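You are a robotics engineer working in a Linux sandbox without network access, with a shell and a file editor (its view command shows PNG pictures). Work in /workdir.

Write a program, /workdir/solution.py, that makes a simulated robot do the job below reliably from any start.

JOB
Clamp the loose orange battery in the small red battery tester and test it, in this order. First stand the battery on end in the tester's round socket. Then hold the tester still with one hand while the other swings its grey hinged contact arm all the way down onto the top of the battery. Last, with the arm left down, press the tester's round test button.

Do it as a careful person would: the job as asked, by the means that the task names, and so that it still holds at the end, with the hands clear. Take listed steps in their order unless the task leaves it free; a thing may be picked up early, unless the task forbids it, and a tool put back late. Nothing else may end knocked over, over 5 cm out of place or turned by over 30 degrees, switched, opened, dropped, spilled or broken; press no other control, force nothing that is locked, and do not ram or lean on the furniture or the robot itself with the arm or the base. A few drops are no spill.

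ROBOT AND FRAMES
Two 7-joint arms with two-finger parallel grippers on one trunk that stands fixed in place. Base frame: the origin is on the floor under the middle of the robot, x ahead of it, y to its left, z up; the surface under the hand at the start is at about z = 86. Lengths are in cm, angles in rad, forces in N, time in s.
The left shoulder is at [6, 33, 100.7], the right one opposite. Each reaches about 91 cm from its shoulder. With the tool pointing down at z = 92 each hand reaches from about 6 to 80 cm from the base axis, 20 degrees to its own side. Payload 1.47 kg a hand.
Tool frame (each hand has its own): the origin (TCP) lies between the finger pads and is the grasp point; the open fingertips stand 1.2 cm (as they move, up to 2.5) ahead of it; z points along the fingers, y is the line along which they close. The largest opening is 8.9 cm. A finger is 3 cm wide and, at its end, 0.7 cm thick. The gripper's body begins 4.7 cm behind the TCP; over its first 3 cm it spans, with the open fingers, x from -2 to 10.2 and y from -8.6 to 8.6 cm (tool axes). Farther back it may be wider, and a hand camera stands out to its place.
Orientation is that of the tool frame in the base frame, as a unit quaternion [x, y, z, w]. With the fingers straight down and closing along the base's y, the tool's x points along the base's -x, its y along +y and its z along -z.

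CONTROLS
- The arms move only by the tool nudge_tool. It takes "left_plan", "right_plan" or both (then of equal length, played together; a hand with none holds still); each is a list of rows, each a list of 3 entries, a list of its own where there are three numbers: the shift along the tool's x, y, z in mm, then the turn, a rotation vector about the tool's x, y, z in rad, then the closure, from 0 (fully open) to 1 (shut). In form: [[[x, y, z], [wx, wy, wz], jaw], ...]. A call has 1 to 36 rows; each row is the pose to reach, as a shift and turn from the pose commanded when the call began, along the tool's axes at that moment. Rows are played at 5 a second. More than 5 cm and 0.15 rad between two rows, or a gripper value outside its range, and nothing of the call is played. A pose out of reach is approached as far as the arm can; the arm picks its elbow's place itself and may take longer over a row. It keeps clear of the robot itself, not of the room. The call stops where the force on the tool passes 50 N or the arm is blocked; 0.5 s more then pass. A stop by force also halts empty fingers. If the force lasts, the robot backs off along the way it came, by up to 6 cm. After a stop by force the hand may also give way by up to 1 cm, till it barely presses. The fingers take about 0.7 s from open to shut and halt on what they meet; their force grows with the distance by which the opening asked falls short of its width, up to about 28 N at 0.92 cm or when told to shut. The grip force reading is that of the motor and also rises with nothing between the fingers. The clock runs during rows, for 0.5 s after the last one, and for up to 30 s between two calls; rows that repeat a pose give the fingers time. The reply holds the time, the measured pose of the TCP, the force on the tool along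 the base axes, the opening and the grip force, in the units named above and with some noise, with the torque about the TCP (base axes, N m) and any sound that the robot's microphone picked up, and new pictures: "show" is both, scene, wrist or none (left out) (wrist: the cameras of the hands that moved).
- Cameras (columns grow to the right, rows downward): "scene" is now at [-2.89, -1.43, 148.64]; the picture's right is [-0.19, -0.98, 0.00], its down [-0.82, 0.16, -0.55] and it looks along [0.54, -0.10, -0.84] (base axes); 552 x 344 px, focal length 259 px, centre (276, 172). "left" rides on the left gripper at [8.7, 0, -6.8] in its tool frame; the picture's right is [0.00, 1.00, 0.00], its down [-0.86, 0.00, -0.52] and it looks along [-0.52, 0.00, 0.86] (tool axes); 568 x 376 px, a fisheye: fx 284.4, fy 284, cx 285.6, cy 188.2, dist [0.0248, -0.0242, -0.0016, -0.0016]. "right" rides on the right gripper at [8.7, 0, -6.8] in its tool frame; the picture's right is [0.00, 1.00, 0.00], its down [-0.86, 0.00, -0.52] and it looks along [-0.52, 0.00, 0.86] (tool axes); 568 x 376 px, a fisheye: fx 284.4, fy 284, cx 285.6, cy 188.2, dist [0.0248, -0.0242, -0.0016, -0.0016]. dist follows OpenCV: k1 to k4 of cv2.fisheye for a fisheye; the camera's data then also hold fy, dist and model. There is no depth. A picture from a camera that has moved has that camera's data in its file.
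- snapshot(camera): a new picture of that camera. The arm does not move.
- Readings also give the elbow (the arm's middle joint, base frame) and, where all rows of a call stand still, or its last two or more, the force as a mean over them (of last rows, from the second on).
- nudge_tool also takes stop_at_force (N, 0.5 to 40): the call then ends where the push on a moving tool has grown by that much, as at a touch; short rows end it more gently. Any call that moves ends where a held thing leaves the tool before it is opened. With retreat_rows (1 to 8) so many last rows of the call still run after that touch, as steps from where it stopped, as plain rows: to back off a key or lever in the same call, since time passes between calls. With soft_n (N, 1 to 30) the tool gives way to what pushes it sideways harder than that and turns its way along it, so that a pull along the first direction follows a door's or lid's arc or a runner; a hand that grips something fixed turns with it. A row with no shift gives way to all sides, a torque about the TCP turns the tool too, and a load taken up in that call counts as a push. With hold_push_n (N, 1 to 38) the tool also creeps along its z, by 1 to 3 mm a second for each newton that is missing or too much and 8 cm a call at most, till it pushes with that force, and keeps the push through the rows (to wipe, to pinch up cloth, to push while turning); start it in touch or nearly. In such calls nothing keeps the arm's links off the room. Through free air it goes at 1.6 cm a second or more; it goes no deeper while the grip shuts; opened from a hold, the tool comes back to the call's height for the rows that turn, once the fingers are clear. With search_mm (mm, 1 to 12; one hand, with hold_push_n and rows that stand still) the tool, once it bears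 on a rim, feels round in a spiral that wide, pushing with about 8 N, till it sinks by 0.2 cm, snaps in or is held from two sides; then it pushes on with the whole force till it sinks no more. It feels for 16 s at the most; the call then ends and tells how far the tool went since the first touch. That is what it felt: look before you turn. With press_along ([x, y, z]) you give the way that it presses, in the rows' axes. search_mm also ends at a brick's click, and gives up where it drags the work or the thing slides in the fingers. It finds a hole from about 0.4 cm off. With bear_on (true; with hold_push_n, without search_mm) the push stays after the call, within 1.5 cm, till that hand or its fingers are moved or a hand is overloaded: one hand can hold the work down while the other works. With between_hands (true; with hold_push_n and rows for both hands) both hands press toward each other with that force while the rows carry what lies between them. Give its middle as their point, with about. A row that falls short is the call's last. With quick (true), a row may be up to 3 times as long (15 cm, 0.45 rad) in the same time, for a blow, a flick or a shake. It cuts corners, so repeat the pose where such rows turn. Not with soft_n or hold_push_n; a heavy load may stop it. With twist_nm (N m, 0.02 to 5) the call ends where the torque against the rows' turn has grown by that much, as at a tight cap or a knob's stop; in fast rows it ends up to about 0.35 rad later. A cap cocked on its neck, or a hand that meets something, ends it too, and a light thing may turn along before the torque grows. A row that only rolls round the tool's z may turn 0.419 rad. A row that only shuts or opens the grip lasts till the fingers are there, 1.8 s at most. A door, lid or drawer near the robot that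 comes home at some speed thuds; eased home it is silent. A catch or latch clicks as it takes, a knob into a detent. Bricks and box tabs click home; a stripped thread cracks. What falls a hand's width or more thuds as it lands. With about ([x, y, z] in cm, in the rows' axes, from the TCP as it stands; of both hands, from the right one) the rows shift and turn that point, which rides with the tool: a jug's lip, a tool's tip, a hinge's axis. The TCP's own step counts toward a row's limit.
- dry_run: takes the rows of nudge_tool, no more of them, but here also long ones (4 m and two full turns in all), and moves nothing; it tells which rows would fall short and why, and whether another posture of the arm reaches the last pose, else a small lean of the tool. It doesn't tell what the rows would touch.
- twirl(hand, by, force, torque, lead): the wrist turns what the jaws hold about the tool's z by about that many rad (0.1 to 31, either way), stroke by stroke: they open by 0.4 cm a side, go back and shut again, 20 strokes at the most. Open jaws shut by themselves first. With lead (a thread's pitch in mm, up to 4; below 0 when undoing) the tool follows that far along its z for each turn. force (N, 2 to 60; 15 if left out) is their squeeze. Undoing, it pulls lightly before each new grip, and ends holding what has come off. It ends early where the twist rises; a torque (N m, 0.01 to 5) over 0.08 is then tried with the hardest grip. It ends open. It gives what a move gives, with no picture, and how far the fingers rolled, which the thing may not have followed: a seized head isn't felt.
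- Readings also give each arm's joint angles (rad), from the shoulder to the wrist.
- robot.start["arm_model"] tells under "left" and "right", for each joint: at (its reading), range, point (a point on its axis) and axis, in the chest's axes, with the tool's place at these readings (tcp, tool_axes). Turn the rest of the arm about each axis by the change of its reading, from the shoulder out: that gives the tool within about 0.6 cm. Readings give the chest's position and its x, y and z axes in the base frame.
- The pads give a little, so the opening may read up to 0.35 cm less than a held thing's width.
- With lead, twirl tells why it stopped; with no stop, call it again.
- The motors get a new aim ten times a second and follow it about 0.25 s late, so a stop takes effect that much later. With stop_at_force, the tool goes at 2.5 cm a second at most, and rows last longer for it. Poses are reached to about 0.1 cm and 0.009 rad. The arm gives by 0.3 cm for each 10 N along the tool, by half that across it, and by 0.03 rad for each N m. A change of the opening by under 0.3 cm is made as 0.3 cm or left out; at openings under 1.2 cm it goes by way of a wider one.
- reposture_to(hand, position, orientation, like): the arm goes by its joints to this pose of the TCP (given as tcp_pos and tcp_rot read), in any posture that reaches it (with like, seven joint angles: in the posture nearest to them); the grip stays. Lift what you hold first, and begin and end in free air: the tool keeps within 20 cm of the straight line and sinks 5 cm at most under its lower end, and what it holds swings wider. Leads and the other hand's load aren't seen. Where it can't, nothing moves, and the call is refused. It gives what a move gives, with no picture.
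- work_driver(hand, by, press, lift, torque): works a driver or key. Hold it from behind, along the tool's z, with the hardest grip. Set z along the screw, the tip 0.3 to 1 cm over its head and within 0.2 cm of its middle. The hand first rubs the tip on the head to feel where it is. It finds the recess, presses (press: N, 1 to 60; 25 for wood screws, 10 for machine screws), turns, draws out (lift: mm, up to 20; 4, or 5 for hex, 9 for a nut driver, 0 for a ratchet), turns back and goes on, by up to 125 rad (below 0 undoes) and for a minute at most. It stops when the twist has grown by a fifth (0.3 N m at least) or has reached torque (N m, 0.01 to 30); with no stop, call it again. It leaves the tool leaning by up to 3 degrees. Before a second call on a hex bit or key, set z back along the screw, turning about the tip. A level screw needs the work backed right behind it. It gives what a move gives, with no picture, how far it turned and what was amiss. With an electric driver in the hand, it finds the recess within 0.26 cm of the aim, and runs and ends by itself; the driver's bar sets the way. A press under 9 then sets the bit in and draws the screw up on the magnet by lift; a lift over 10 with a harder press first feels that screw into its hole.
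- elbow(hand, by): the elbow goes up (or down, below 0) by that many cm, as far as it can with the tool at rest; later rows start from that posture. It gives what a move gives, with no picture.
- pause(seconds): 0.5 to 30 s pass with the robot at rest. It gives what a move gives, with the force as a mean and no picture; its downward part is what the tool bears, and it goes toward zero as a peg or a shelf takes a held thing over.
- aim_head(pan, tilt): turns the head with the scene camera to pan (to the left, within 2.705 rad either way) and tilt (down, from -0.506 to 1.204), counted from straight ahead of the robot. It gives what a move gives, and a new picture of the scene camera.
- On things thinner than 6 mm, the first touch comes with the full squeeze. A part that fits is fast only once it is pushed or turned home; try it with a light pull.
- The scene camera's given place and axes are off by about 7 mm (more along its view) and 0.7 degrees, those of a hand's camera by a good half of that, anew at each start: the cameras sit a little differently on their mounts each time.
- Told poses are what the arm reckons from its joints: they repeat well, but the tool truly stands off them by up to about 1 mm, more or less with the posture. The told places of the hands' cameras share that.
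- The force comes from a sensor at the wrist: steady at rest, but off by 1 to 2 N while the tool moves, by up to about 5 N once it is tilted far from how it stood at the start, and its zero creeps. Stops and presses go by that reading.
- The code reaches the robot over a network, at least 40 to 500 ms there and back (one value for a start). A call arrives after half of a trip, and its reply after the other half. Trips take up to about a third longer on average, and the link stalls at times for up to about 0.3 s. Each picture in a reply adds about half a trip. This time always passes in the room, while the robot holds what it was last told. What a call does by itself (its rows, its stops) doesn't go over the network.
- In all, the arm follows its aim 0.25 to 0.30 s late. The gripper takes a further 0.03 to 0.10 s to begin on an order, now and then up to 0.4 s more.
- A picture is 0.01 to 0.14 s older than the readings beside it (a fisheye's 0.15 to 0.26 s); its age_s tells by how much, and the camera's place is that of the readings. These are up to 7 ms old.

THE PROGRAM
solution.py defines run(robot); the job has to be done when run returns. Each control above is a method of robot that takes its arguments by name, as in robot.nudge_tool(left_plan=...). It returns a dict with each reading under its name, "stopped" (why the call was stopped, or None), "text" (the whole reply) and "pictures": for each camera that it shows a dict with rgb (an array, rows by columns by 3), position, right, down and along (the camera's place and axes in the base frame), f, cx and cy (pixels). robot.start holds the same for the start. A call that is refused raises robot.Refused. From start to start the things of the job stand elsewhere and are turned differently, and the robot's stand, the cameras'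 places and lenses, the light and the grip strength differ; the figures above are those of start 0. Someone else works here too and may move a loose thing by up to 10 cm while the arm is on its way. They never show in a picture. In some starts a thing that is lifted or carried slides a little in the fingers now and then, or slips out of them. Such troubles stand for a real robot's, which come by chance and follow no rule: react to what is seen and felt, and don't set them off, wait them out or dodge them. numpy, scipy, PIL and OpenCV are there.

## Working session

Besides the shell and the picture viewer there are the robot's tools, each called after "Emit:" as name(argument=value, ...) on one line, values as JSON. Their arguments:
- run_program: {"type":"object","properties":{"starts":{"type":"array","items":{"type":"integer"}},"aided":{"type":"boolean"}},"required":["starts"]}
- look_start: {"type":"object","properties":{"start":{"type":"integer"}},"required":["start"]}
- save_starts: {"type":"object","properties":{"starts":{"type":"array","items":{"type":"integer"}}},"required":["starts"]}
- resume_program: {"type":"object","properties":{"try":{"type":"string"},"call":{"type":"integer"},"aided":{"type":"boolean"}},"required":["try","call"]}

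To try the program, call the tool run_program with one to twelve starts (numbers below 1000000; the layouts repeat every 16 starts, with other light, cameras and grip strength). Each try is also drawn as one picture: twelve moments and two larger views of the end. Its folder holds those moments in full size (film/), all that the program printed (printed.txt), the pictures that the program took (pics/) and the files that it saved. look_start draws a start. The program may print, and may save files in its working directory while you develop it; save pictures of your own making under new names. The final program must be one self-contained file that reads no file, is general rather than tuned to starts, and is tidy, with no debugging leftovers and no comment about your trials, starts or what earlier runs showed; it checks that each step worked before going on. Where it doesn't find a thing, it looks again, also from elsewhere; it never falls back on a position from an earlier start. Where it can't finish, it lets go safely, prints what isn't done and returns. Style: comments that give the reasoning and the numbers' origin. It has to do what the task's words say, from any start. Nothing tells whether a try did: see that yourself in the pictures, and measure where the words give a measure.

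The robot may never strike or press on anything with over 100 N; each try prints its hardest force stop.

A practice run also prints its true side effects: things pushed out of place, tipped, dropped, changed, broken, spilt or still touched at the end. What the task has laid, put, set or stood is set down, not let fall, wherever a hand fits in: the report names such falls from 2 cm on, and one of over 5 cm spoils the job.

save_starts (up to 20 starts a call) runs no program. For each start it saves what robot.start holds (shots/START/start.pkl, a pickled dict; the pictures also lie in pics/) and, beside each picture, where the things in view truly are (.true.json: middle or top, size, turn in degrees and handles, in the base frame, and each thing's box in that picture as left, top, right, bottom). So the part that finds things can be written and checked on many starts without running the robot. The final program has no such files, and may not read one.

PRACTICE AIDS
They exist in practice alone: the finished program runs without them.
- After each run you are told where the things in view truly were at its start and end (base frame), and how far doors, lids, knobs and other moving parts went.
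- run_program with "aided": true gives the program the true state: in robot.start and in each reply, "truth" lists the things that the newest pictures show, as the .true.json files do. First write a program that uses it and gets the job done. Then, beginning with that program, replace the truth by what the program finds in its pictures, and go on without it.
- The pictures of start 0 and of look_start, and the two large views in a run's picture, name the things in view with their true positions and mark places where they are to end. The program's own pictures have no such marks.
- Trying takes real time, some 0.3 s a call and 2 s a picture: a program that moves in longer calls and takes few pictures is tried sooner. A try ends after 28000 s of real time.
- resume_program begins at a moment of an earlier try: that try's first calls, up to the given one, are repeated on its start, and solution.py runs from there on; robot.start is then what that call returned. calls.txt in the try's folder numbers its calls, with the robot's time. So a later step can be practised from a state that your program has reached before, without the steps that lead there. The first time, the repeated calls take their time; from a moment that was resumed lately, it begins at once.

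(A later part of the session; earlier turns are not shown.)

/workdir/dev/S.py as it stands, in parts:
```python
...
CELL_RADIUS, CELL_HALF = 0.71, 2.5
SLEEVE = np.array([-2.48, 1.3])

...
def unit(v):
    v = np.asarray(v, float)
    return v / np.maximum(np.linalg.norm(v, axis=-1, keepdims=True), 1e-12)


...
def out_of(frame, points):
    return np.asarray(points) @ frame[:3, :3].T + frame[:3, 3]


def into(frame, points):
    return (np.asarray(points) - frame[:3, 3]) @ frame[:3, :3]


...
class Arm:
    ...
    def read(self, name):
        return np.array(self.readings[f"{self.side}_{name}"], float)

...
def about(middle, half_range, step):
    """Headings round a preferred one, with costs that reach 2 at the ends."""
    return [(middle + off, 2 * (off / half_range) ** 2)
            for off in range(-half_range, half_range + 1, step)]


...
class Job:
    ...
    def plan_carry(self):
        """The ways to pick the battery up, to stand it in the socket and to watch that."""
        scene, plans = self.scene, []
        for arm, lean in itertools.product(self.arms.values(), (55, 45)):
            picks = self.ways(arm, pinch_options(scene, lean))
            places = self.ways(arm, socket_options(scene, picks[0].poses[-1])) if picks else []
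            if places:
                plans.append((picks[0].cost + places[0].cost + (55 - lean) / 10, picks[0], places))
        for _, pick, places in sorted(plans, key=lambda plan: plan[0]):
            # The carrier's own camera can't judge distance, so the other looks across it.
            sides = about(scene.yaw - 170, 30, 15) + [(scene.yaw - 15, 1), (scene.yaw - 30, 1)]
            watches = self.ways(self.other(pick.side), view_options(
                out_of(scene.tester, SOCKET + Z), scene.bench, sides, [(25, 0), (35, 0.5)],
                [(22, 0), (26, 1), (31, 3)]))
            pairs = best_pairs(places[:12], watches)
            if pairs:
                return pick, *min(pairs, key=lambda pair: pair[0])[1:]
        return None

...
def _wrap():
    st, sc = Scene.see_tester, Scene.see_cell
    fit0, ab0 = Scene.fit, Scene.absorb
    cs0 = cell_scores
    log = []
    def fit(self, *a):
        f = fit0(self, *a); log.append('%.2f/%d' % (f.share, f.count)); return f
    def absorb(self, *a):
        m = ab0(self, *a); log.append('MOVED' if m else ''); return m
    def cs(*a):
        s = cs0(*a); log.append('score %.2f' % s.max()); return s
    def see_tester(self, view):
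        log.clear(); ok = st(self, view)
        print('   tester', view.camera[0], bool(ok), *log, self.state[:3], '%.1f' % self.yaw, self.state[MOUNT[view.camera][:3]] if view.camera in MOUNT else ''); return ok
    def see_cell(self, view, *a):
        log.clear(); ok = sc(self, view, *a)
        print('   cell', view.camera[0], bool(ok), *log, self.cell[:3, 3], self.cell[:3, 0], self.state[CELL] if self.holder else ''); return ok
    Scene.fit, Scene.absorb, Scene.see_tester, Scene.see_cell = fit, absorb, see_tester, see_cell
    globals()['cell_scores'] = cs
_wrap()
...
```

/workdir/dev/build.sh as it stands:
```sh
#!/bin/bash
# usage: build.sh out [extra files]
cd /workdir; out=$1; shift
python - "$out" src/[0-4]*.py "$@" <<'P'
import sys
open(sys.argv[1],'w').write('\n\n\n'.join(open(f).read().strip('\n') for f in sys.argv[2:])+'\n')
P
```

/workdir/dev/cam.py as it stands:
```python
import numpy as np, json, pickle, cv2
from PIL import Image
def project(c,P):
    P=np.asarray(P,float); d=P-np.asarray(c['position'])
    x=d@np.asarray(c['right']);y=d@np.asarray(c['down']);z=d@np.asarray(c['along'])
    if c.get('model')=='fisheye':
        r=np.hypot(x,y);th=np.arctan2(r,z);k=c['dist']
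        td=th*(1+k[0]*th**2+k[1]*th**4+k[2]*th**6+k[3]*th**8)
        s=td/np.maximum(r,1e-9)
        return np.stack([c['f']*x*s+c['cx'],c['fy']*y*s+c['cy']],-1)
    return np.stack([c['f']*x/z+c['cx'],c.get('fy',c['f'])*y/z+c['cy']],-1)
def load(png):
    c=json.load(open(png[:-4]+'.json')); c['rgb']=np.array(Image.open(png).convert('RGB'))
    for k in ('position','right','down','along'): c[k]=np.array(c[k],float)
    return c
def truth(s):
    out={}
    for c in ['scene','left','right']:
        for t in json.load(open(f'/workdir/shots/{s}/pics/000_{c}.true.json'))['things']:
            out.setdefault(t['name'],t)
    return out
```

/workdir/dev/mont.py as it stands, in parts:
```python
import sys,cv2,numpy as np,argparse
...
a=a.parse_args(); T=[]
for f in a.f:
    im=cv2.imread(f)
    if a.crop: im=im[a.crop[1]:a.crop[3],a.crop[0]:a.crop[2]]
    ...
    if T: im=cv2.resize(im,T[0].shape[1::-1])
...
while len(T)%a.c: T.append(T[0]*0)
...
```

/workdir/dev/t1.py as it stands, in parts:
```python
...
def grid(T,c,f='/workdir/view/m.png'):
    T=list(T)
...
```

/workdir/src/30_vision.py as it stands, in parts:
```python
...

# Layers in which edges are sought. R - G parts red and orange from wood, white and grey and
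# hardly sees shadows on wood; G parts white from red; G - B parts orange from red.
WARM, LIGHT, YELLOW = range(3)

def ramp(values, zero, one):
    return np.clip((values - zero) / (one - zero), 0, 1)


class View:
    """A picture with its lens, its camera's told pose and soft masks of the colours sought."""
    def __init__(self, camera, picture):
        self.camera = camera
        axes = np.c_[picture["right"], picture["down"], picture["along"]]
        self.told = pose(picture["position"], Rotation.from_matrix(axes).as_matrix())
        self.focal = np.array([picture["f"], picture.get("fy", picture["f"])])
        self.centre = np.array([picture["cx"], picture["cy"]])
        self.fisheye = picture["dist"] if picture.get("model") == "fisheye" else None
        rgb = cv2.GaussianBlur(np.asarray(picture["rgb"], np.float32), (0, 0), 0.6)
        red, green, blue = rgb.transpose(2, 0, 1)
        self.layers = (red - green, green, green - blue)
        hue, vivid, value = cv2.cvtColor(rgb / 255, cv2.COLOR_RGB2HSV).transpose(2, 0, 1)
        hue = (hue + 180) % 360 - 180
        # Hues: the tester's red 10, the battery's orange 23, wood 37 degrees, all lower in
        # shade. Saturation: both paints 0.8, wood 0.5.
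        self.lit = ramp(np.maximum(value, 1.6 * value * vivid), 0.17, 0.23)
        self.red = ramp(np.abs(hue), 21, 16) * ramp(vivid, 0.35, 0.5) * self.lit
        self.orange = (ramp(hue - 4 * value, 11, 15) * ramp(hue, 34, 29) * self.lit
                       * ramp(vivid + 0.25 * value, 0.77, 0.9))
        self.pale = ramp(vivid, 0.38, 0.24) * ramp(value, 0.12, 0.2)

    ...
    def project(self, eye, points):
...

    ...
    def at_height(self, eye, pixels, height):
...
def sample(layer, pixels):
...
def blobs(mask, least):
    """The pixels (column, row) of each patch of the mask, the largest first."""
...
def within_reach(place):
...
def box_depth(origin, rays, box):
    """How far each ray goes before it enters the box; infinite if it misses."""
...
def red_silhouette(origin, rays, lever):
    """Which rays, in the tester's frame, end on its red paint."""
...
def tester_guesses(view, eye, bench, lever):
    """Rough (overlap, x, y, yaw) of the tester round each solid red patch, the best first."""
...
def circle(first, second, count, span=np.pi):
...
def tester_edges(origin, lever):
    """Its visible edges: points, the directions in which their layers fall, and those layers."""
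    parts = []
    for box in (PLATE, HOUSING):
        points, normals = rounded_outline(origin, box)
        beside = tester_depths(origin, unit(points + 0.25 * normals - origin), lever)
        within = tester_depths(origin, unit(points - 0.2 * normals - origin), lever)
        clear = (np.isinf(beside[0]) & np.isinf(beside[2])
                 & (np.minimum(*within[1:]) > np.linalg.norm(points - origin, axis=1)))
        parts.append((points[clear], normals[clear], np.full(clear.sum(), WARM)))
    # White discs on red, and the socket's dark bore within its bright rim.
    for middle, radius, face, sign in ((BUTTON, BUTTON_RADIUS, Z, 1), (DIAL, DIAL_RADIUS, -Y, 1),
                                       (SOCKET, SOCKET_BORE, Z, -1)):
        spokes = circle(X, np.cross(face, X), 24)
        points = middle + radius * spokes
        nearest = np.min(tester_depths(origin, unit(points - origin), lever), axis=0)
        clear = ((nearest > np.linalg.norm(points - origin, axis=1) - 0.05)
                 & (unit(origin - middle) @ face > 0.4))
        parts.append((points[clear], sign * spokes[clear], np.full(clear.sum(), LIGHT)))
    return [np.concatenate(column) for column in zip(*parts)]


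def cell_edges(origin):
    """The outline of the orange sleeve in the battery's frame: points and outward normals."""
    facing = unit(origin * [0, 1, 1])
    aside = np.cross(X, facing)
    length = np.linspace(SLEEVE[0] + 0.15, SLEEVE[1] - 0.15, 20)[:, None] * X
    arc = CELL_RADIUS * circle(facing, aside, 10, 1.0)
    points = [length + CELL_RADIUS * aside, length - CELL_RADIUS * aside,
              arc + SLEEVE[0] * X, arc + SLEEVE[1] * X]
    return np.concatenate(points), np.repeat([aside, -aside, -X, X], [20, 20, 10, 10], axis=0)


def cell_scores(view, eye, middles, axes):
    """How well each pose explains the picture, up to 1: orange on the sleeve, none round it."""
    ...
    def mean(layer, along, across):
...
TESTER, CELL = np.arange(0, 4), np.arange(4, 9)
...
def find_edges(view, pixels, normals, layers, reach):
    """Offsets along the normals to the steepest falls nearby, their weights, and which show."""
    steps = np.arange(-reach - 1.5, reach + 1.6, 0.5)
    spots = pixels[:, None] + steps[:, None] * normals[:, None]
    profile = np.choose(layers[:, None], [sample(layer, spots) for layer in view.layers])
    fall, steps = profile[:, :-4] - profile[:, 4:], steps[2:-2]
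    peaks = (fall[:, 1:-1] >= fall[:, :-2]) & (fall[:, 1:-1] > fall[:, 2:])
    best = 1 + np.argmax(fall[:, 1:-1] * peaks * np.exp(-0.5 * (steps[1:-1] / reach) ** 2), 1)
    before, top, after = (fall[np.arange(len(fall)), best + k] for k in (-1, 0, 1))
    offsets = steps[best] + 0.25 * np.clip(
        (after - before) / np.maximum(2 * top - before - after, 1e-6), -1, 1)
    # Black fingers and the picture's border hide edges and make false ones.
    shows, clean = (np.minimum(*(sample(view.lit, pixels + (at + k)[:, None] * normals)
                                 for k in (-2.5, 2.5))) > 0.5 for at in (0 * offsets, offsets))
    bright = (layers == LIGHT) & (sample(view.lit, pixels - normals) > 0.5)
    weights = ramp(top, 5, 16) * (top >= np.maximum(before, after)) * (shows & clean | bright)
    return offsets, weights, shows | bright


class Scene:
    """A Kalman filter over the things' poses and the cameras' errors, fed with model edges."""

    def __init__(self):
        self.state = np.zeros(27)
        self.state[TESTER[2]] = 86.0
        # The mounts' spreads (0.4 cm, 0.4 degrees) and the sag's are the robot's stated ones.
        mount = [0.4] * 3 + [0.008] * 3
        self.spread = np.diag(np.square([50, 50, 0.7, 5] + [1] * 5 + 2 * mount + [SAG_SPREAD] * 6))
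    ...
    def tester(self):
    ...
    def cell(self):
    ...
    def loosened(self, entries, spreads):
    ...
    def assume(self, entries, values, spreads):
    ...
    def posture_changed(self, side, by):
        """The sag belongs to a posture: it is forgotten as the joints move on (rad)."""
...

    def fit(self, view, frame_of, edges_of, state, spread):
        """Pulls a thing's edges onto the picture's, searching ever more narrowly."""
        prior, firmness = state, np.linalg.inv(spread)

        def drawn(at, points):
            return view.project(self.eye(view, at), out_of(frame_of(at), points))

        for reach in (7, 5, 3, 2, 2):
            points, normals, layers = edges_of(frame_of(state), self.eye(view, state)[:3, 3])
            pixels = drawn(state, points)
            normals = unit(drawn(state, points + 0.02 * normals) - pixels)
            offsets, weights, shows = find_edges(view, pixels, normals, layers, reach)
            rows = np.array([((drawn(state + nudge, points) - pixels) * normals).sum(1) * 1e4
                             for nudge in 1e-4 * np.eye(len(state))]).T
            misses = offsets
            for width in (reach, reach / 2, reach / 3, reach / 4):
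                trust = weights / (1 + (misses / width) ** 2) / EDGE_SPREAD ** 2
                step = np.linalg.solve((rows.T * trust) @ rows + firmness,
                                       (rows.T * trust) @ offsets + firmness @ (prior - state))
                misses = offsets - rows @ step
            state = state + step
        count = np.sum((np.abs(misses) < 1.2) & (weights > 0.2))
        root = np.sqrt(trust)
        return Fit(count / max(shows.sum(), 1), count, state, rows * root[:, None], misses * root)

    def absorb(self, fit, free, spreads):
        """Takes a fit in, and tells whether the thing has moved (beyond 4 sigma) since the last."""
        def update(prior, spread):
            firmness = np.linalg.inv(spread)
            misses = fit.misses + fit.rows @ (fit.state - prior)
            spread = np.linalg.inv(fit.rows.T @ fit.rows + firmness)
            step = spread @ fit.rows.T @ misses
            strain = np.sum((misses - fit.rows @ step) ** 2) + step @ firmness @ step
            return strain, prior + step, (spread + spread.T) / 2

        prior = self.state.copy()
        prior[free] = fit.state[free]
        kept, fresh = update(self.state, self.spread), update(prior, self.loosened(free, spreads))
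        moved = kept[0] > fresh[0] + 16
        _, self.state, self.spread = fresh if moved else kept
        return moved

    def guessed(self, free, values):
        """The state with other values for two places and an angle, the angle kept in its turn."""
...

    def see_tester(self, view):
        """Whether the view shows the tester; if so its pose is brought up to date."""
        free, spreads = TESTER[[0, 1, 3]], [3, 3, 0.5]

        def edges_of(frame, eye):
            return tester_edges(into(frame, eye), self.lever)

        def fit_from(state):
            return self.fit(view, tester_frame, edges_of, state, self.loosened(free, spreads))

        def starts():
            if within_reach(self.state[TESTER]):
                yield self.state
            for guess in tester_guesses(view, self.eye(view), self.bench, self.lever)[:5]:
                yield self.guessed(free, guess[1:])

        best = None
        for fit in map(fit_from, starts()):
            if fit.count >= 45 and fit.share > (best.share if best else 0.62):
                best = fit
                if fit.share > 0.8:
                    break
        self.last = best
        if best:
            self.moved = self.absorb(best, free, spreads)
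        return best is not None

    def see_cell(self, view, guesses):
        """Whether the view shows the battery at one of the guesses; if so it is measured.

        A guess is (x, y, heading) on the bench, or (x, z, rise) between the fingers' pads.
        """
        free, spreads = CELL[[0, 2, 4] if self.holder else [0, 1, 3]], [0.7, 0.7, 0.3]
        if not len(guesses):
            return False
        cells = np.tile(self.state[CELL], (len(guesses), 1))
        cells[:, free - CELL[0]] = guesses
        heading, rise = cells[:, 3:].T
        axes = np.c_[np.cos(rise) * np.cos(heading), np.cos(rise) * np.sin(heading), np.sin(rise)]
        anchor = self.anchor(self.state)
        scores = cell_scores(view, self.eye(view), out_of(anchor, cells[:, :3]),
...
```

```bash
cd /workdir; cat > dev/tr.sh <<'E'
#!/bin/bash
sed 's/STOP stopped in row \([0-9]*\) ([a-z]* hand): the force on the tool ch[a-z]*/TOUCH\1/' /workdir/runs/$1*/trace.txt | cut -c1-${4:-150} | sed -n "${2:-1},${3:-999}p"
E
chmod +x dev/tr.sh; dev/tr.sh 005 22 90
```

```text
#14 24.0 repos l [ 32.98  32.94 118.17] F [0.0, 0.0, 0.0] g 8.89    dq 0.00
#15 24.9 nudge r [ 49.59  -4.38 109.05] F [0.7, 0.1, -0.9] g 8.89    
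#16 26.9 repos r [ 44.55   6.41 109.17] F [0.5, 0.3, 0.0] g 8.89    dq 0.02
#17 27.9 nudge r [ 44.5    6.41 104.13] F [0.4, 0.3, 0.2] g 8.89    
   tester r True 0.92/163  [46.93 -2.72 86.08] -165.2 [ 0.03  0.23 -0.9 ]
   cell r False score 0.37 [37.41 12.12 86.8 ] [-1.   -0.02 -0.  ] 
#19 29.5 nudge r [ 44.53   6.44 109.09] F [0.1, 0.4, -0.2] g 8.89    
#20 33.5 repos r [ 34.94  12.05 109.09] F [-0.1, -0.1, -0.6] g 8.89    dq 0.02
#21 35.0 nudge r [35.08 12.03 97.71] F [-0.3, -0.2, -0.5] g 3.61    
   tester r True 0.91/158  [46.86 -2.8  85.97] -165.2 [-0.17  0.2  -0.81]
   cell r True score 0.79 0.72/43  [37.44 12.03 86.67] [-1.   -0.01 -0.  ] 
#23 36.4 nudge r [35.08 12.04 91.06] F [-0.1, -0.4, -0.4] g 3.61    
   tester r True 0.91/153  [46.86 -2.81 85.96] -165.4 [-0.2   0.26 -0.82]
   cell r True score 0.63 0.90/54  [37.45 12.06 86.68] [-1. -0. -0.] 
#25 37.7 nudge r [35.01 12.03 89.41] F [-0.2, -0.1, -0.1] g 3.61    
#26 39.7 nudge r [35.02 12.04 88.68] F [-0.2, -0.4, 0.0] g 3.61 {'stop_at_force': 3} TOUCH8  
#27 40.6 nudge r [35.01 12.05 88.78] F [-0.3, -0.2, -0.3] g 3.61    
#28 42.2 nudge r [35.01 12.06 88.78] F [-0.5, 0.1, -0.2] g 1.36    
#29 43.6 nudge r [35.03 12.01 91.8 ] F [-0.2, -0.2, -0.7] g 1.36    
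#30 45.5 nudge r [ 35.    12.15 109.  ] F [-0.2, 0.1, -0.7] g 1.36    
#31 49.8 repos r [ 49.53   0.69 109.13] F [0.0, 0.3, -0.3] g 1.36    dq 0.04
#32 52.2 repos l [ 59.99  12.87 109.04] F [0.2, -0.3, 0.1] g 8.89    dq 0.06
#33 53.3 nudge l [ 60.01  12.93 105.57] F [0.0, -0.4, 0.5] g 8.89    
   TRUTH ery:([50.2, -1.2, 106.6], -55.0, 1) ter:([46.9, -2.9, 90.2], -166.0, 0) arm:95.0 ton:-0.0
   tester l True 0.89/148  [46.85 -2.8  85.99] -165.4 [-0.27 -0.14  0.57]
#35 55.2 nudge r [49.34  0.82 97.22] F [-0.1, 0.2, 0.6] g 1.36    
   TRUTH ery:([50.0, -1.1, 94.7], -55.0, 1) ter:([46.9, -2.9, 90.2], -166.0, 0) arm:95.0 ton:-0.0
   tester l True 0.83/114  [46.84 -2.8  85.99] -165.4 [-0.27 -0.14  0.56]
   cell l True score 0.44 0.94/30  [50.07 -1.15 94.69] [-0.01 -0.    1.  ] [-0.26  0.    3.28  0.   -2.19]
   tester r True 0.90/152  [46.84 -2.8  86.01] -165.4 [-0.14  0.25 -0.88]
   cell r True score 0.68 0.80/39 MOVED [49.94 -0.77 94.02] [-0.21  0.57  0.8 ] [ 0.44 -0.01  3.59  0.   -1.54]
#38 57.7 nudge r [50.27 -1.84 96.57] F [-0.2, 0.6, -0.5] g 1.36    
   TRUTH ery:([50.3, -2.0, 93.3], -51.0, 37) ter:([47.2, -3.3, 90.2], -171.0, 0) arm:95.0 ton:-0.0
   tester l True 0.83/120 MOVED [47.21 -3.3  86.01] -171.4 [-0.27 -0.13  0.55]
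   cell l True score 0.52 0.94/34 MOVED [50.3  -1.97 93.35] [ 0.2  -0.55  0.81] [-0.24 -0.01  3.2   0.   -2.17]
   tester r True 0.83/127  [47.22 -3.3  86.01] -171.0 [-0.13  0.23 -0.87]
   cell r False score 0.72 0.49/20 [50.29 -1.98 93.34] [ 0.2  -0.55  0.81] [-0.27 -0.01  3.2   0.   -2.17]
#41 61.8 nudge r [49.94 -0.11 95.18] F [0.1, -0.1, -0.3] g 1.36    
#42 62.6 nudge r [49.8  -0.1  95.09] F [0.2, 0.1, -0.3] g 1.36    
foot [-0.1   0.03  0.27]
#43 64.2 nudge r [49.83 -0.09 94.82] F [0.5, 0.4, 0.4] g 1.36 {'stop_at_force': 4} TOUCH5  
foot [-0.09  0.04 -0.  ]
#44 66.1 nudge r [49.91 -0.11 95.53] F [0.6, 0.0, -0.2] g 1.36    
   TRUTH ery:([50.6, -2.0, 93.0], -55.0, 0) ter:([47.3, -3.4, 90.2], -171.0, 0) arm:95.0 ton:-0.0
   tester l True 0.84/108  [47.23 -3.31 86.01] -171.0 [-0.29 -0.14  0.54]
   cell l False score 0.43 0.59/10 [50.59 -2.02 93.04] [-0.01  0.01  1.  ] [-0.26 -0.01  3.2   0.   -2.17]
   TRUTH ery:([50.6, -2.0, 93.0], -55.0, 1) ter:([47.3, -3.4, 90.2], -171.0, 0) arm:95.0 ton:-0.0
   tester r True 0.91/146  [47.23 -3.31 86.02] -171.2 [-0.13  0.23 -0.88]
   cell r True score 0.73 0.66/21 MOVED [50.54 -1.89 92.04] [-0.12  0.31  0.94] [ 0.41 -0.01  3.95  0.   -1.84]
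#47 70.0 nudge r [50.38 -1.46 96.73] F [0.3, 0.2, -0.3] g 1.36    
#48 71.0 nudge r [50.42 -1.44 96.51] F [0.0, 0.0, -0.4] g 1.36    
foot [0.01 0.01 0.26]
#49 73.8 nudge r [50.45 -1.41 95.29] F [-0.1, 0.0, 0.3] g 1.36 {'stop_at_force': 4} TOUCH11  
foot [ 0.04  0.04 -0.96]
#50 75.8 nudge r [50.37 -1.43 96.93] F [0.2, 0.1, -0.3] g 1.36    
   TRUTH ery:([50.8, -2.4, 93.9], -54.0, 20) ter:([47.3, -3.4, 90.2], -171.0, 0) arm:95.0 ton:-0.0
   tester l True 0.85/127  [47.23 -3.32 86.02] -171.2 [-0.29 -0.13  0.53]
   cell l True score 0.54 0.97/30 MOVED [50.74 -2.5  93.83] [ 0.12 -0.36  0.93] [-0.3  -0.01  3.28  0.   -2.22]
   tester r True 0.92/152  [47.23 -3.31 86.02] -171.2 [-0.14  0.23 -0.88]
   cell r True score 0.70 0.93/28  [50.75 -2.5  93.87] [ 0.12 -0.36  0.93] [-0.3  -0.    3.24  0.01 -2.22]
#53 79.2 nudge r [49.78 -0.07 95.21] F [0.2, 0.4, -0.2] g 1.36    
#54 80.2 nudge r [49.8   0.01 94.87] F [0.1, 0.1, -0.3] g 1.36    
foot [-0.04 -0.04  0.16]
#55 82.1 nudge r [49.82  0.04 94.33] F [0.5, 0.3, 0.3] g 1.36 {'stop_at_force': 4} TOUCH6  
foot [-0.02 -0.01 -0.38]
#56 83.9 nudge r [49.78 -0.01 95.41] F [0.1, 0.0, -1.7] g 1.36    
   TRUTH ery:([50.5, -2.0, 93.0], -55.0, 2) ter:([47.1, -3.4, 90.9], -171.0, 6) arm:95.0 ton:-0.0
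   tester l False 0.50/63 0.50/63 0.50/63 0.50/63 0.50/63 0.69/43 [47.23 -3.31 86.02] -171.2 [-0.29 -0.12  0.53]
   cell l False score 0.32 0.36/10 [50.48 -2.07 92.99] [ 0.01 -0.01  1.  ] [-0.3  -0.    3.24  0.01 -2.22]
```

```bash
cd /workdir; ls runs/005_start1/pics/*.png | xargs -n1 basename | head -18| tr '\n' ' '; F=($(ls runs/005_start1/pics/*.png)); python dev/mont.py ${F[7]} ${F[8]} ${F[10]} ${F[11]} ${F[14]} ${F[15]} -c 3 -s 2.2 --crop 185 60 385 290
```

```text
000_left.png 000_right.png 000_scene.png 005_left.png 010_left.png 016_right.png 022_right.png 027_right.png 029_right.png 042_left.png 044_left.png 045_right.png 048_left.png 049_right.png 055_left.png 056_right.png 063_left.png 064_right.png xargs: basename: terminated by signal 13
```

View /workdir/view/m.png

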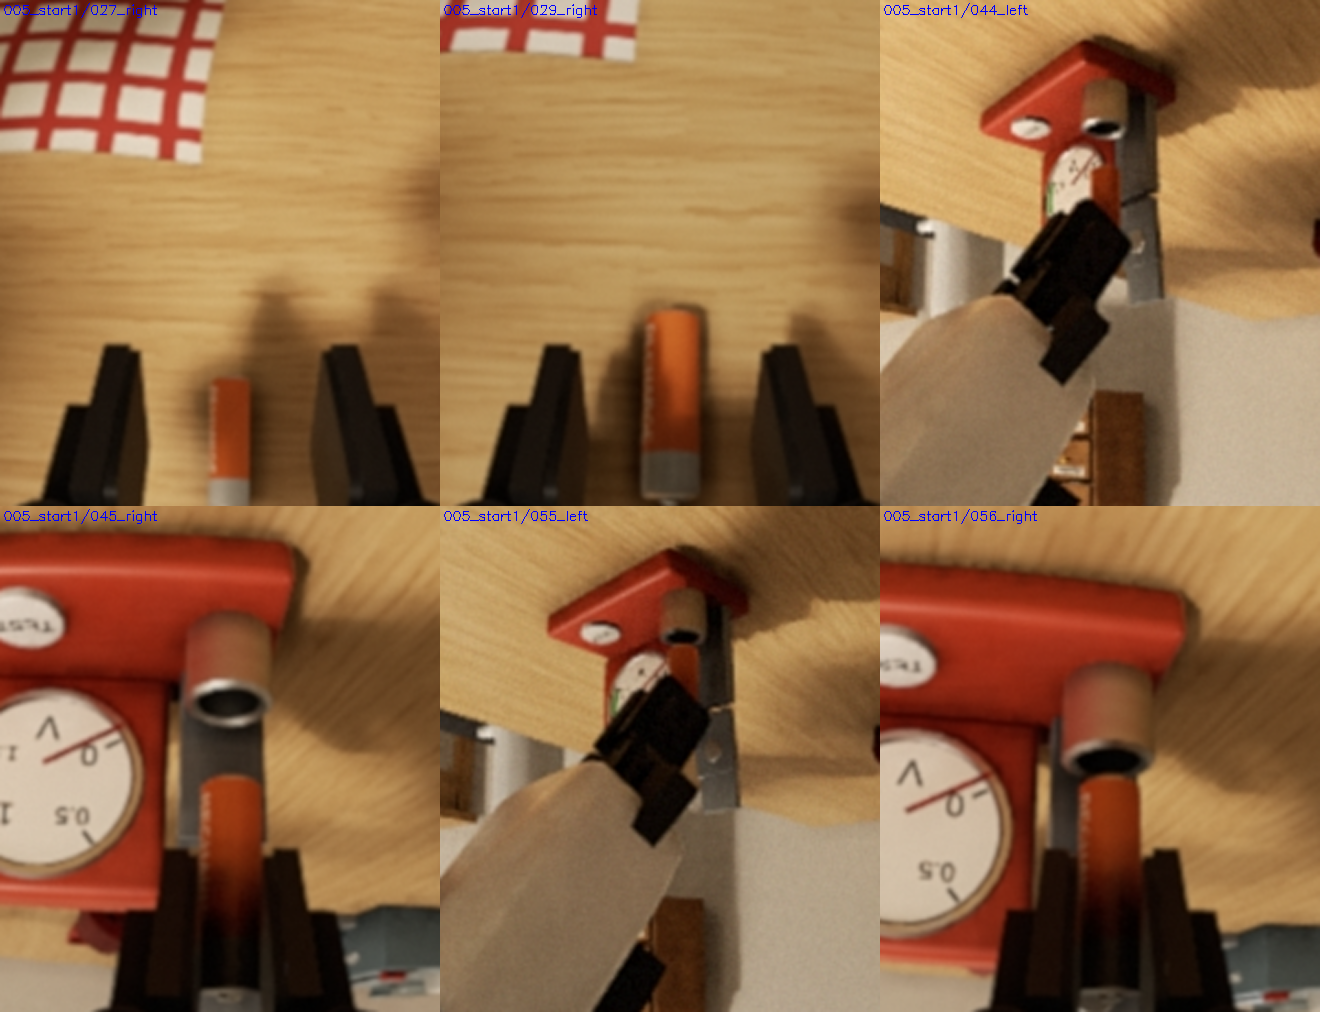

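```bash
cd /workdir; cat > dev/ed.py <<'E'
def rep(f,a,b,n=1):
    f='/workdir/'+f; s=open(f).read(); assert s.count(a)>=1,('missing',a[:60]); assert n==0 or s.count(a)==n,('many',a[:60]); open(f,'w').write(s.replace(a,b))
def span(f,a,b,new):
    f='/workdir/'+f; s=open(f).read(); i=s.index(a); j=s.index(b,i+1) if b else len(s); open(f,'w').write(s[:i]+new+s[j:])
E
cd dev; python - <<'E'
from ed import *
V='src/30_vision.py'
span(V,'# Layers in which','def ramp','''# Kinds of edge, each sought in its own layer. R - G parts the tester's paint, and the battery's
# sleeve, from wood, white and grey, and hardly sees shadows on wood; G parts white from red;
# G - B parts orange from red.
PAINT, WHITE, ORANGE, ORANGE_ON_RED = range(4)


''')
rep(V,'self.layers = (red - green, green, green - blue)','self.layers = (red - green, green, red - green, green - blue)')
rep(V,'clear.sum(), WARM)','clear.sum(), PAINT)'); rep(V,'clear.sum(), LIGHT)','clear.sum(), WHITE)')
span(V,'    # Black fingers and the picture','class Scene','''    # Black fingers and the picture's border hide edges, and across the paint they make false ones.
    shows = sample(view.lit, pixels - 1.5 * normals) > 0.5
    for beyond in (2.5, offsets[:, None] + 2.5):
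        shows &= (layers != PAINT) | (sample(view.lit, pixels + beyond * normals) > 0.5)
    return offsets, ramp(top, 5, 16) * (top >= np.maximum(before, after)) * shows, shows


''')
rep(V,'''    def fit(self, view, frame_of, edges_of, state, spread):''','''    def fit(self, view, frame_of, edges_of, state, prior, spread):''')
rep(V,'prior, firmness = state, np.linalg.inv(spread)','firmness = np.linalg.inv(spread)')
rep(V,'def absorb(self, fit, free, spreads):','def absorb(self, fit, loose_prior, loose_spread):')
rep(V,'''        prior = self.state.copy()
        prior[free] = fit.state[free]
        kept, fresh = update(self.state, self.spread), update(prior, self.loosened(free, spreads))
''','''        kept, fresh = update(self.state, self.spread), update(loose_prior, loose_spread)
''')
span(V,'    def see_tester',None,'''    def see_tester(self, view):
        """Whether the view shows the tester; if so its pose is brought up to date."""
        free = TESTER[[0, 1, 3]]
        loose = self.loosened(free, [3, 3, 0.5])

        def edges_of(frame, eye):
            return tester_edges(into(frame, eye), self.lever)

        def starts():
            if within_reach(self.state[TESTER]):
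                yield self.state
            for guess in tester_guesses(view, self.eye(view), self.bench, self.lever)[:5]:
                yield self.guessed(free, guess[1:])

        # At the right pose three quarters of the edges or more are met, at wrong ones under half.
        best = None
        for start in starts():
            fit = self.fit(view, tester_frame, edges_of, start, start, loose)
            if fit.count >= 45 and fit.share > (best.share if best else 0.62):
                best = fit
                if fit.share > 0.75:
                    break
        if best:
            self.absorb(best, best.state, loose)
        return best is not None

    def sleeve_edges(self, frame, eye):
        """The sleeve's edges that no holding finger hides, each with its layer."""
        points, normals = cell_edges(into(frame, eye))
        if self.holder:
            tool, sights = self.holder.tool, out_of(frame, points) - eye
            origin = into(tool, eye)
            # The upper half lies dark between the pads; from the side the nearer finger hides more.
            clear = points[:, 0] < 0.3
            if abs(origin[1]) > 3:
                finger = np.array([[-1.75, CELL_RADIUS, -3], [1.75, CELL_RADIUS + 1, 2.65]])
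                finger[:, 1] *= np.sign(origin[1])
                clear &= np.isinf(box_depth(origin, unit(sights) @ tool[:3, :3], finger))
            points, normals = points[clear], normals[clear]
        rays = unit(out_of(frame, points + 0.2 * normals) - eye) @ self.tester[:3, :3]
        on_red = red_silhouette(into(self.tester, eye), rays, self.lever)
        return points, normals, np.where(on_red, ORANGE_ON_RED, ORANGE)

    def scores(self, view, free, guesses):
        """The battery's scores with these entries of the state set to each guess."""
        cells = np.tile(self.state[CELL], (len(guesses), 1))
        cells[:, free - CELL[0]] = guesses
        heading, rise = cells[:, 3:].T
        axes = np.c_[np.cos(rise) * np.cos(heading), np.cos(rise) * np.sin(heading), np.sin(rise)]
        anchor = self.anchor(self.state)
        return cell_scores(view, self.eye(view), out_of(anchor, cells[:, :3]),
                           axes @ anchor[:3, :3].T)

    def see_lying_cell(self, view):
        """Whether the view shows the battery on the bench; tries all headings at all orange."""
        eye, free, guesses = self.eye(view), CELL[[0, 1, 3]], [self.state[CELL[[0, 1, 3]]]]
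        headings = np.radians(np.arange(0, 360, 10))
        ahead = np.c_[np.cos(headings), np.sin(headings)]
        for patch in blobs(ndimage.binary_opening(view.orange > 0.5, np.ones((2, 2))), 12):
            middle = view.at_height(eye, patch.mean(0), self.bench + CELL_RADIUS)
            if within_reach(middle):
                for along, across in itertools.product((-0.5, 0, 0.5), (-0.2, 0, 0.2)):
                    places = (middle[:2] + (along - SLEEVE.mean()) * ahead
                              + across * ahead[:, ::-1] * [-1, 1])
                    guesses.extend(np.c_[places, headings])
        scores = self.scores(view, free, guesses)
        if scores.max() < 0.35:
            return False
        start = self.guessed(free, guesses[np.argmax(scores)])
        loose = self.loosened(free, [1, 1, 0.3])
        fit = self.fit(view, self.cell_frame, self.sleeve_edges, start, start, loose)
        if fit.count < 30:
            return False
        self.absorb(fit, fit.state, loose)
        return True

    def see_held_cell(self, view):
        """Whether the view shows the battery between the pads, where it may have slid or turned."""
        free = CELL[[0, 2, 4]]
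        start, loose = self.state, self.spread
        # The holder's own camera looks along the pads' plane, so it only checks and refines.
        if view.camera != self.holder.side:
            slides = np.mgrid[-1.6:1.61:0.2, -1.6:1.61:0.2, -0.6:0.61:0.1].reshape(3, -1).T
            scores = self.scores(view, free, start[free] + slides) - slides ** 2 @ [0.02, 0.02, 0.2]
            start = self.guessed(free, start[free] + slides[np.argmax(scores)])
            loose = self.loosened(free, [0.5, 0.5, 0.12])
        fit = self.fit(view, self.cell_frame, self.sleeve_edges, start, self.state, loose)
        if fit.count < 12 or fit.share < 0.55:
            return False
        self.absorb(fit, self.state, loose)
        return True
''')
J='src/50_job.py'
rep(J,"sides = about(scene.yaw - 170, 30, 15) + [(scene.yaw - 15, 1), (scene.yaw - 30, 1)]","sides = about(scene.yaw + 172, 20, 10) + about(scene.yaw - 12, 20, 10)")
T='dev/trace.py'
rep(T,'st, sc = Scene.see_tester, Scene.see_cell','st = Scene.see_tester')
span(T,'    def see_cell','    globals()','''    def wrap(sc):
        def see_cell(self, view, *a):
            log.clear(); ok = sc(self, view, *a)
            print('   cell', view.camera[0], bool(ok), *log, self.cell[:3, 3], self.cell[:3, 0], self.state[CELL] if self.holder else ''); return ok
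        return see_cell
    Scene.fit, Scene.absorb, Scene.see_tester, Scene.see_lying_cell, Scene.see_held_cell = fit, absorb, see_tester, wrap(Scene.see_lying_cell), wrap(Scene.see_held_cell)
''')
E
cd ..; dev/build.sh dev/S.py; cd dev; cat > t3.py <<'E'
from t1 import *
R='/workdir/runs/'
for files in ([R+'005_start1/pics/'+f+'.png' for f in '000_left 000_right 005_left 010_left 016_right 022_right 027_right 029_right'.split()],[R+f'002_start0/pics/{k:03d}_left.png' for k in (3,6,9,11,14,17,19,22,24,28)]):
    sc=S.Scene(); sc.assume(S.CELL,[0,0,.71,0,0],[50,50,.02,3,.003])
    V=[S.View('left' if 'left' in f else 'right',load(f)) for f in files]
    for v in V: sc.posture_changed(v.camera,1); sc.see_tester(v)
    for v in V:
        sc.posture_changed(v.camera,1); sc.see_tester(v)
        if sc.see_lying_cell(v):
            e=sc.eye(v); p,n,l=sc.sleeve_edges(sc.cell,e[:3,3]); px=v.project(e,S.out_of(sc.cell,p)); d=(v.project(e,S.out_of(sc.cell,p+.02*n))-px)/.02
            o,w,_=S.find_edges(v,px,S.unit(d),l,4); o=o/np.linalg.norm(d,axis=1)
            print(sc.cell[:3,3],np.array([np.median(o[a:b]) for a,b in ((0,20),(20,40),(40,50),(50,60))]),S.into(sc.cell,e[:3,3]))
E
python t3.py
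```

```text
[37.45 12.02 86.69] [-0.12 -0.07 -0.08 -0.05] [10.09 -3.19 37.28]
[37.43 12.09 86.71] [-0.03 -0.13 -0.12 -0.04] [10.68 28.41 36.61]
[ 57.99 -50.33  86.72] [-0.01  0.01 -1.54  0.18] [-50.3    8.65  27.12]
[37.39 12.08 86.72] [ 0.02  0.02 -0.04 -0.13] [-18.22  -3.44  17.32]
[ 55.33 -50.45  86.72] [ 0.01 -0.01 -0.07  0.06] [51.67 -1.22 29.08]
[ 60.91 -55.15  86.69] [ 0.02 -0.13  0.89 -0.85] [70.02 27.79 18.4 ]
[37.47 12.   86.68] [-0.1  -0.03 -0.12 -0.04] [ 3.49 -0.27 22.63]
[37.46 12.07 86.69] [ 0.01 -0.02 -0.08 -0.03] [ 3.61 -0.23 15.96]
[37.47  6.99 86.77] [-0.04 -0.03 -0.06 -0.06] [-0.89 14.33 25.92]
[37.46  6.98 86.77] [-0.04 -0.02 -0.09 -0.04] [ 9.66 14.21 23.  ]
[37.43  6.98 86.77] [-0.22  0.   -0.03 -0.1 ] [ 2.24 -6.61 15.96]
[37.45  6.97 86.78] [-0.06 -0.02 -0.06 -0.04] [16.81  3.6  15.9 ]
[37.45  6.96 86.77] [-0.05 -0.02 -0.05 -0.08] [-11.45   3.96  20.9 ]
[37.44  6.96 86.78] [-0.   -0.03 -0.09 -0.07] [-12.45  13.95  23.02]
[37.44  6.96 86.79] [-0.04 -0.16 -0.09 -0.05] [10.58 24.2  19.5 ]
[37.44  6.96 86.79] [-0.06 -0.08 -0.03 -0.06] [-1.51 26.73 21.99]
[37.45  6.91 86.79] [-0.05 -0.1  -0.13 -0.04] [ 7.99  0.63 14.44]
```

```bash
cd /workdir/dev; cat > masks.py <<'E'
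from t1 import *
import sys
T=[]
for f in sys.argv[1:]:
    p=load(f); v=S.View('x',p); T+=[p['rgb'],(np.dstack([v.red,v.orange,v.pale*.6])*255).astype(np.uint8)]
T=[cv2.resize(t,(500,331),interpolation=cv2.INTER_AREA) for t in T]
grid(T[::2]+T[1::2],len(T)//2)
E
python masks.py ../runs/005_start1/pics/{005_left,016_right,022_right}.png
```

```text
(no output)
```

View /workdir/view/m.png

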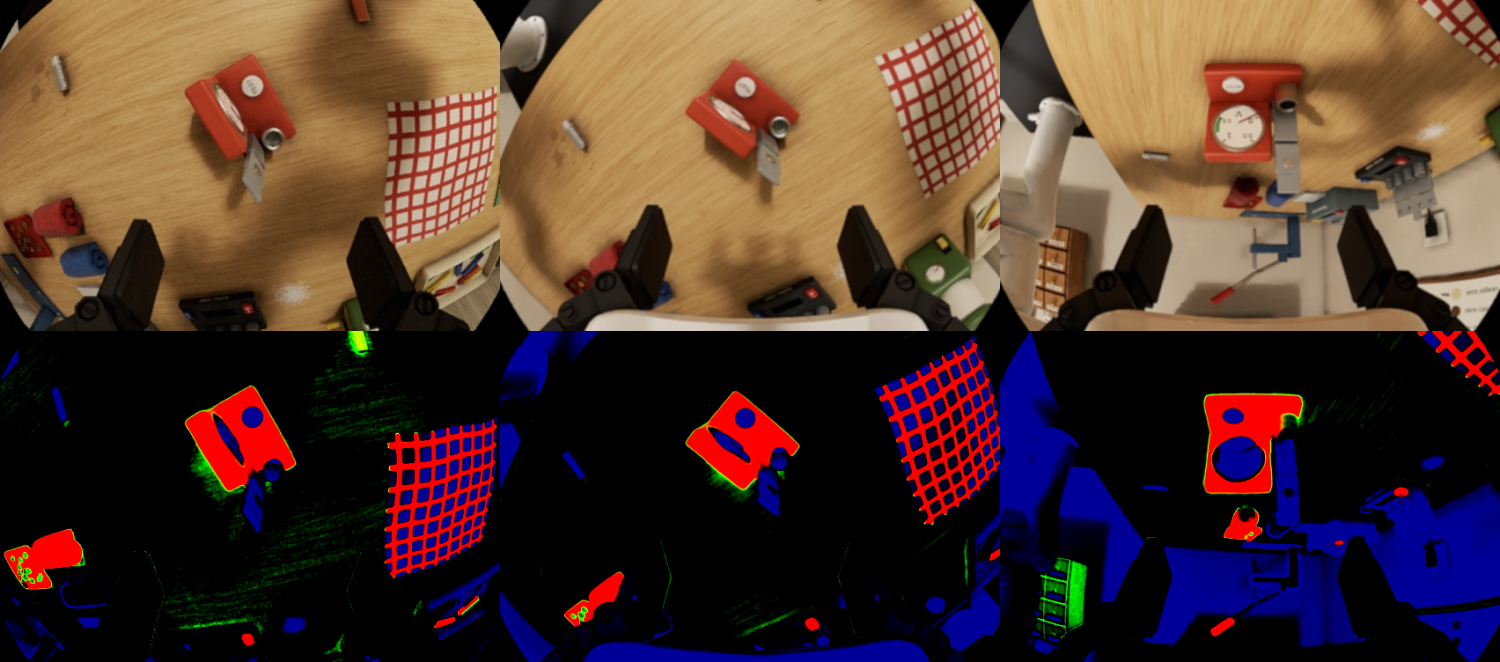

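```bash
cd /workdir/dev; python - <<'E'
from ed import *
V='src/30_vision.py'
rep(V,'''                       * ramp(vivid + 0.25 * value, 0.77, 0.9))''','''                       * ramp(vivid + 0.25 * value, 0.77, 0.9)
                       * ramp(green / (red + 1) - 0.2 * value, 0.52, 0.44))''')
rep(V,'''            if within_reach(middle):
                for along''','''            # Beyond 48 cm it is under 8 pixels wide, and small coloured things look like it.
            if within_reach(middle) and np.linalg.norm(middle - eye[:3, 3]) < 48:
                for along''')
rep(V,'if scores.max() < 0.35:','if scores.max() < 0.45:')
rep(V,'if fit.count < 30:','if fit.count < 35:')
rep(V,'''    arc = CELL_RADIUS * circle(facing, aside, 10, 1.0)
    points = [length + CELL_RADIUS * aside, length - CELL_RADIUS * aside,''','''    arc = SLEEVE_RADIUS * circle(facing, aside, 10, 1.0)
    points = [length + SLEEVE_RADIUS * aside, length - SLEEVE_RADIUS * aside,''')
rep('src/00_head.py','SLEEVE = np.array([-2.48, 1.3])','SLEEVE, SLEEVE_RADIUS = np.array([-2.42, 1.25]), 0.68')
E
cd ..; dev/build.sh dev/S.py; (cd dev; python t3.py | cut -c1-50); dev/build.sh solution.py src/50_job.py dev/trace.py
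```

```text
[37.44 12.   86.69] [-0.11 -0.06 -0.01 -0.  ] [10.
[37.43 12.08 86.72] [ 0.01 -0.09 -0.06  0.  ] [10.
[37.43 12.06 86.73] [ 0.05  0.04 -0.03 -0.02] [-18
[37.44 12.02 86.69] [-0.07  0.   -0.03 -0.01] [ 3.
[37.44 12.05 86.71] [ 0.07 -0.    0.01  0.  ] [ 3.
[37.48  6.98 86.78] [-0. -0. -0. -0.] [-0.92 14.31
[37.47  6.98 86.78] [-0.    0.   -0.03 -0.  ] [ 9.
[37.47  6.97 86.79] [-0.15  0.01  0.   -0.01] [ 2.
[37.48  6.96 86.79] [-0.02 -0.   -0.    0.01] [16.
[37.47  6.95 86.79] [-0.01  0.   -0.01  0.01] [-11
[37.47  6.95 86.8 ] [ 0.02  0.01 -0.04 -0.  ] [-12
[37.46  6.95 86.81] [-0.01 -0.12 -0.03  0.  ] [10.
[37.46  6.95 86.81] [-0.04 -0.05  0.03  0.01] [-1.
[37.47  6.94 86.8 ] [-0.11 -0.01 -0.04  0.01] [ 8.
```

Emit:
run_program(starts=[1], aided=true)

```text
start 1: the program ran to its end; ended at 90 s after 80 calls; force stops 0; side effects: cell is still touched; picture: runs/006_start1/film.png
truly, at the start (base frame, cm): rechargeable battery middle [37.5, 12.0, 86.7], turned -90.0 degrees; tester slot top [50.1, -1.2, 87.9], turned -166.0 degrees; battery tester middle [46.9, -2.9, 90.2], turned -166.0 degrees; battery tester contact arm middle [50.6, -3.4, 95.6], turned to 95.0 degrees (shut 0.0, open 95.0); battery tester test button middle [44.6, -1.9, 87.7], slid to -0.0 (shut 0.0, open 0.2); rechargeable battery middle [34.5, -25.0, 86.7], turned -90.0 degrees; rolled socks middle [53.5, -37.0, 88.3]; checked tea towel middle [62.7, 24.8, 86.1], its own corners [[50.5, 37.3, 86.1], [50.0, 13.5, 86.1], [74.1, 12.8, 86.1], [74.6, 36.7, 86.1]], 100% lying open; rolled socks middle [62.5, -37.0, 88.6]; middle bench drawer middle [42.2, -8.3, 72.2], slid to 0.0 (shut 0.0, open 32.8)
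truly, at the end (base frame, cm): rechargeable battery middle [50.1, -1.3, 91.8], turned -74.0 degrees; tester slot top [50.1, -1.3, 88.0], turned -166.0 degrees; battery tester middle [46.9, -2.9, 90.3], turned -166.0 degrees; battery tester contact arm middle [50.7, -3.5, 95.6], turned to 95.0 degrees (shut 0.0, open 95.0); battery tester test button middle [44.6, -1.9, 87.7], slid to -0.0 (shut 0.0, open 0.2); middle bench drawer middle [42.2, -8.3, 72.2], slid to 0.0 (shut 0.0, open 32.8); checked tea towel middle [62.7, 24.8, 86.1], its own corners [[50.5, 37.3, 86.1], [50.0, 13.5, 86.1], [74.1, 12.8, 86.1], [74.6, 36.7, 86.1]], 100% lying open; rechargeable battery middle [34.5, -25.0, 86.7], turned -90.0 degrees; battery charger power switch middle [77.5, -11.5, 88.4], slid to 0.0 (shut 0.0, open 1.2); battery charger fast switch middle [77.5, -22.5, 88.4], slid to 0.0 (shut 0.0, open 1.2); battery charger middle [81.0, -17.0, 89.7], turned -90.0 degrees; rolled socks middle [53.5, -37.0, 88.3]; wind-up lantern crank middle [89.0, 3.5, 89.5], turned to -0.0 degrees (shut 0.0, open 360.0); wind-up lantern middle [89.0, 10.0, 98.3], turned -90.0 degrees; rolled socks middle [62.5, -37.0, 88.6]; battery charger contact arm middle [86.2, -17.0, 95.4], turned to 95.0 degrees (shut 0.0, open 95.0)
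truly, parts that move: battery tester contact arm turns from 0 (shut) to 95 (open) degrees: 95 at the start, 95 to 95 on the way, 95 at the end; battery tester test button slides from 0 (shut) to 2 (open) mm: -0 at the start, -0 to -0 on the way, -0 at the end; middle bench drawer slides from 0 (shut) to 328 (open) mm: 0 at the start, 0 to 0 on the way, 0 at the end; battery charger power switch slides from 0 (shut) to 12 (open) mm: 0 at the start, 0 to 0 on the way, 0 at the end; battery charger fast switch slides from 0 (shut) to 12 (open) mm: 0 at the start, 0 to 0 on the way, 0 at the end; battery charger contact arm turns from 0 (shut) to 95 (open) degrees: 95 at the start, 95 to 95 on the way, 95 at the end; wind-up lantern power switch slides from 0 (shut) to 12 (open) mm: -0 at the start, -0 to -0 on the way, -0 at the end; wind-up lantern crank turns from 0 (shut) to 360 (open) degrees: -0 at the start, -0 to -0 on the way, -0 at the end
CRASH   job.stand_battery()
    ~~~~~~~~~~~~~~~~~^^
  File "solution.py", line 1057, in stand_battery
    self.insert(arm)
    ~~~~~~~~~~~^^^^^
  File "solution.py", line 1045, in insert
    raise Trouble("the battery doesn't go into the socket")
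<run_path>.Trouble: the battery doesn't go into the socket

<run_path>.Trouble: the battery doesn't go into the socket
```

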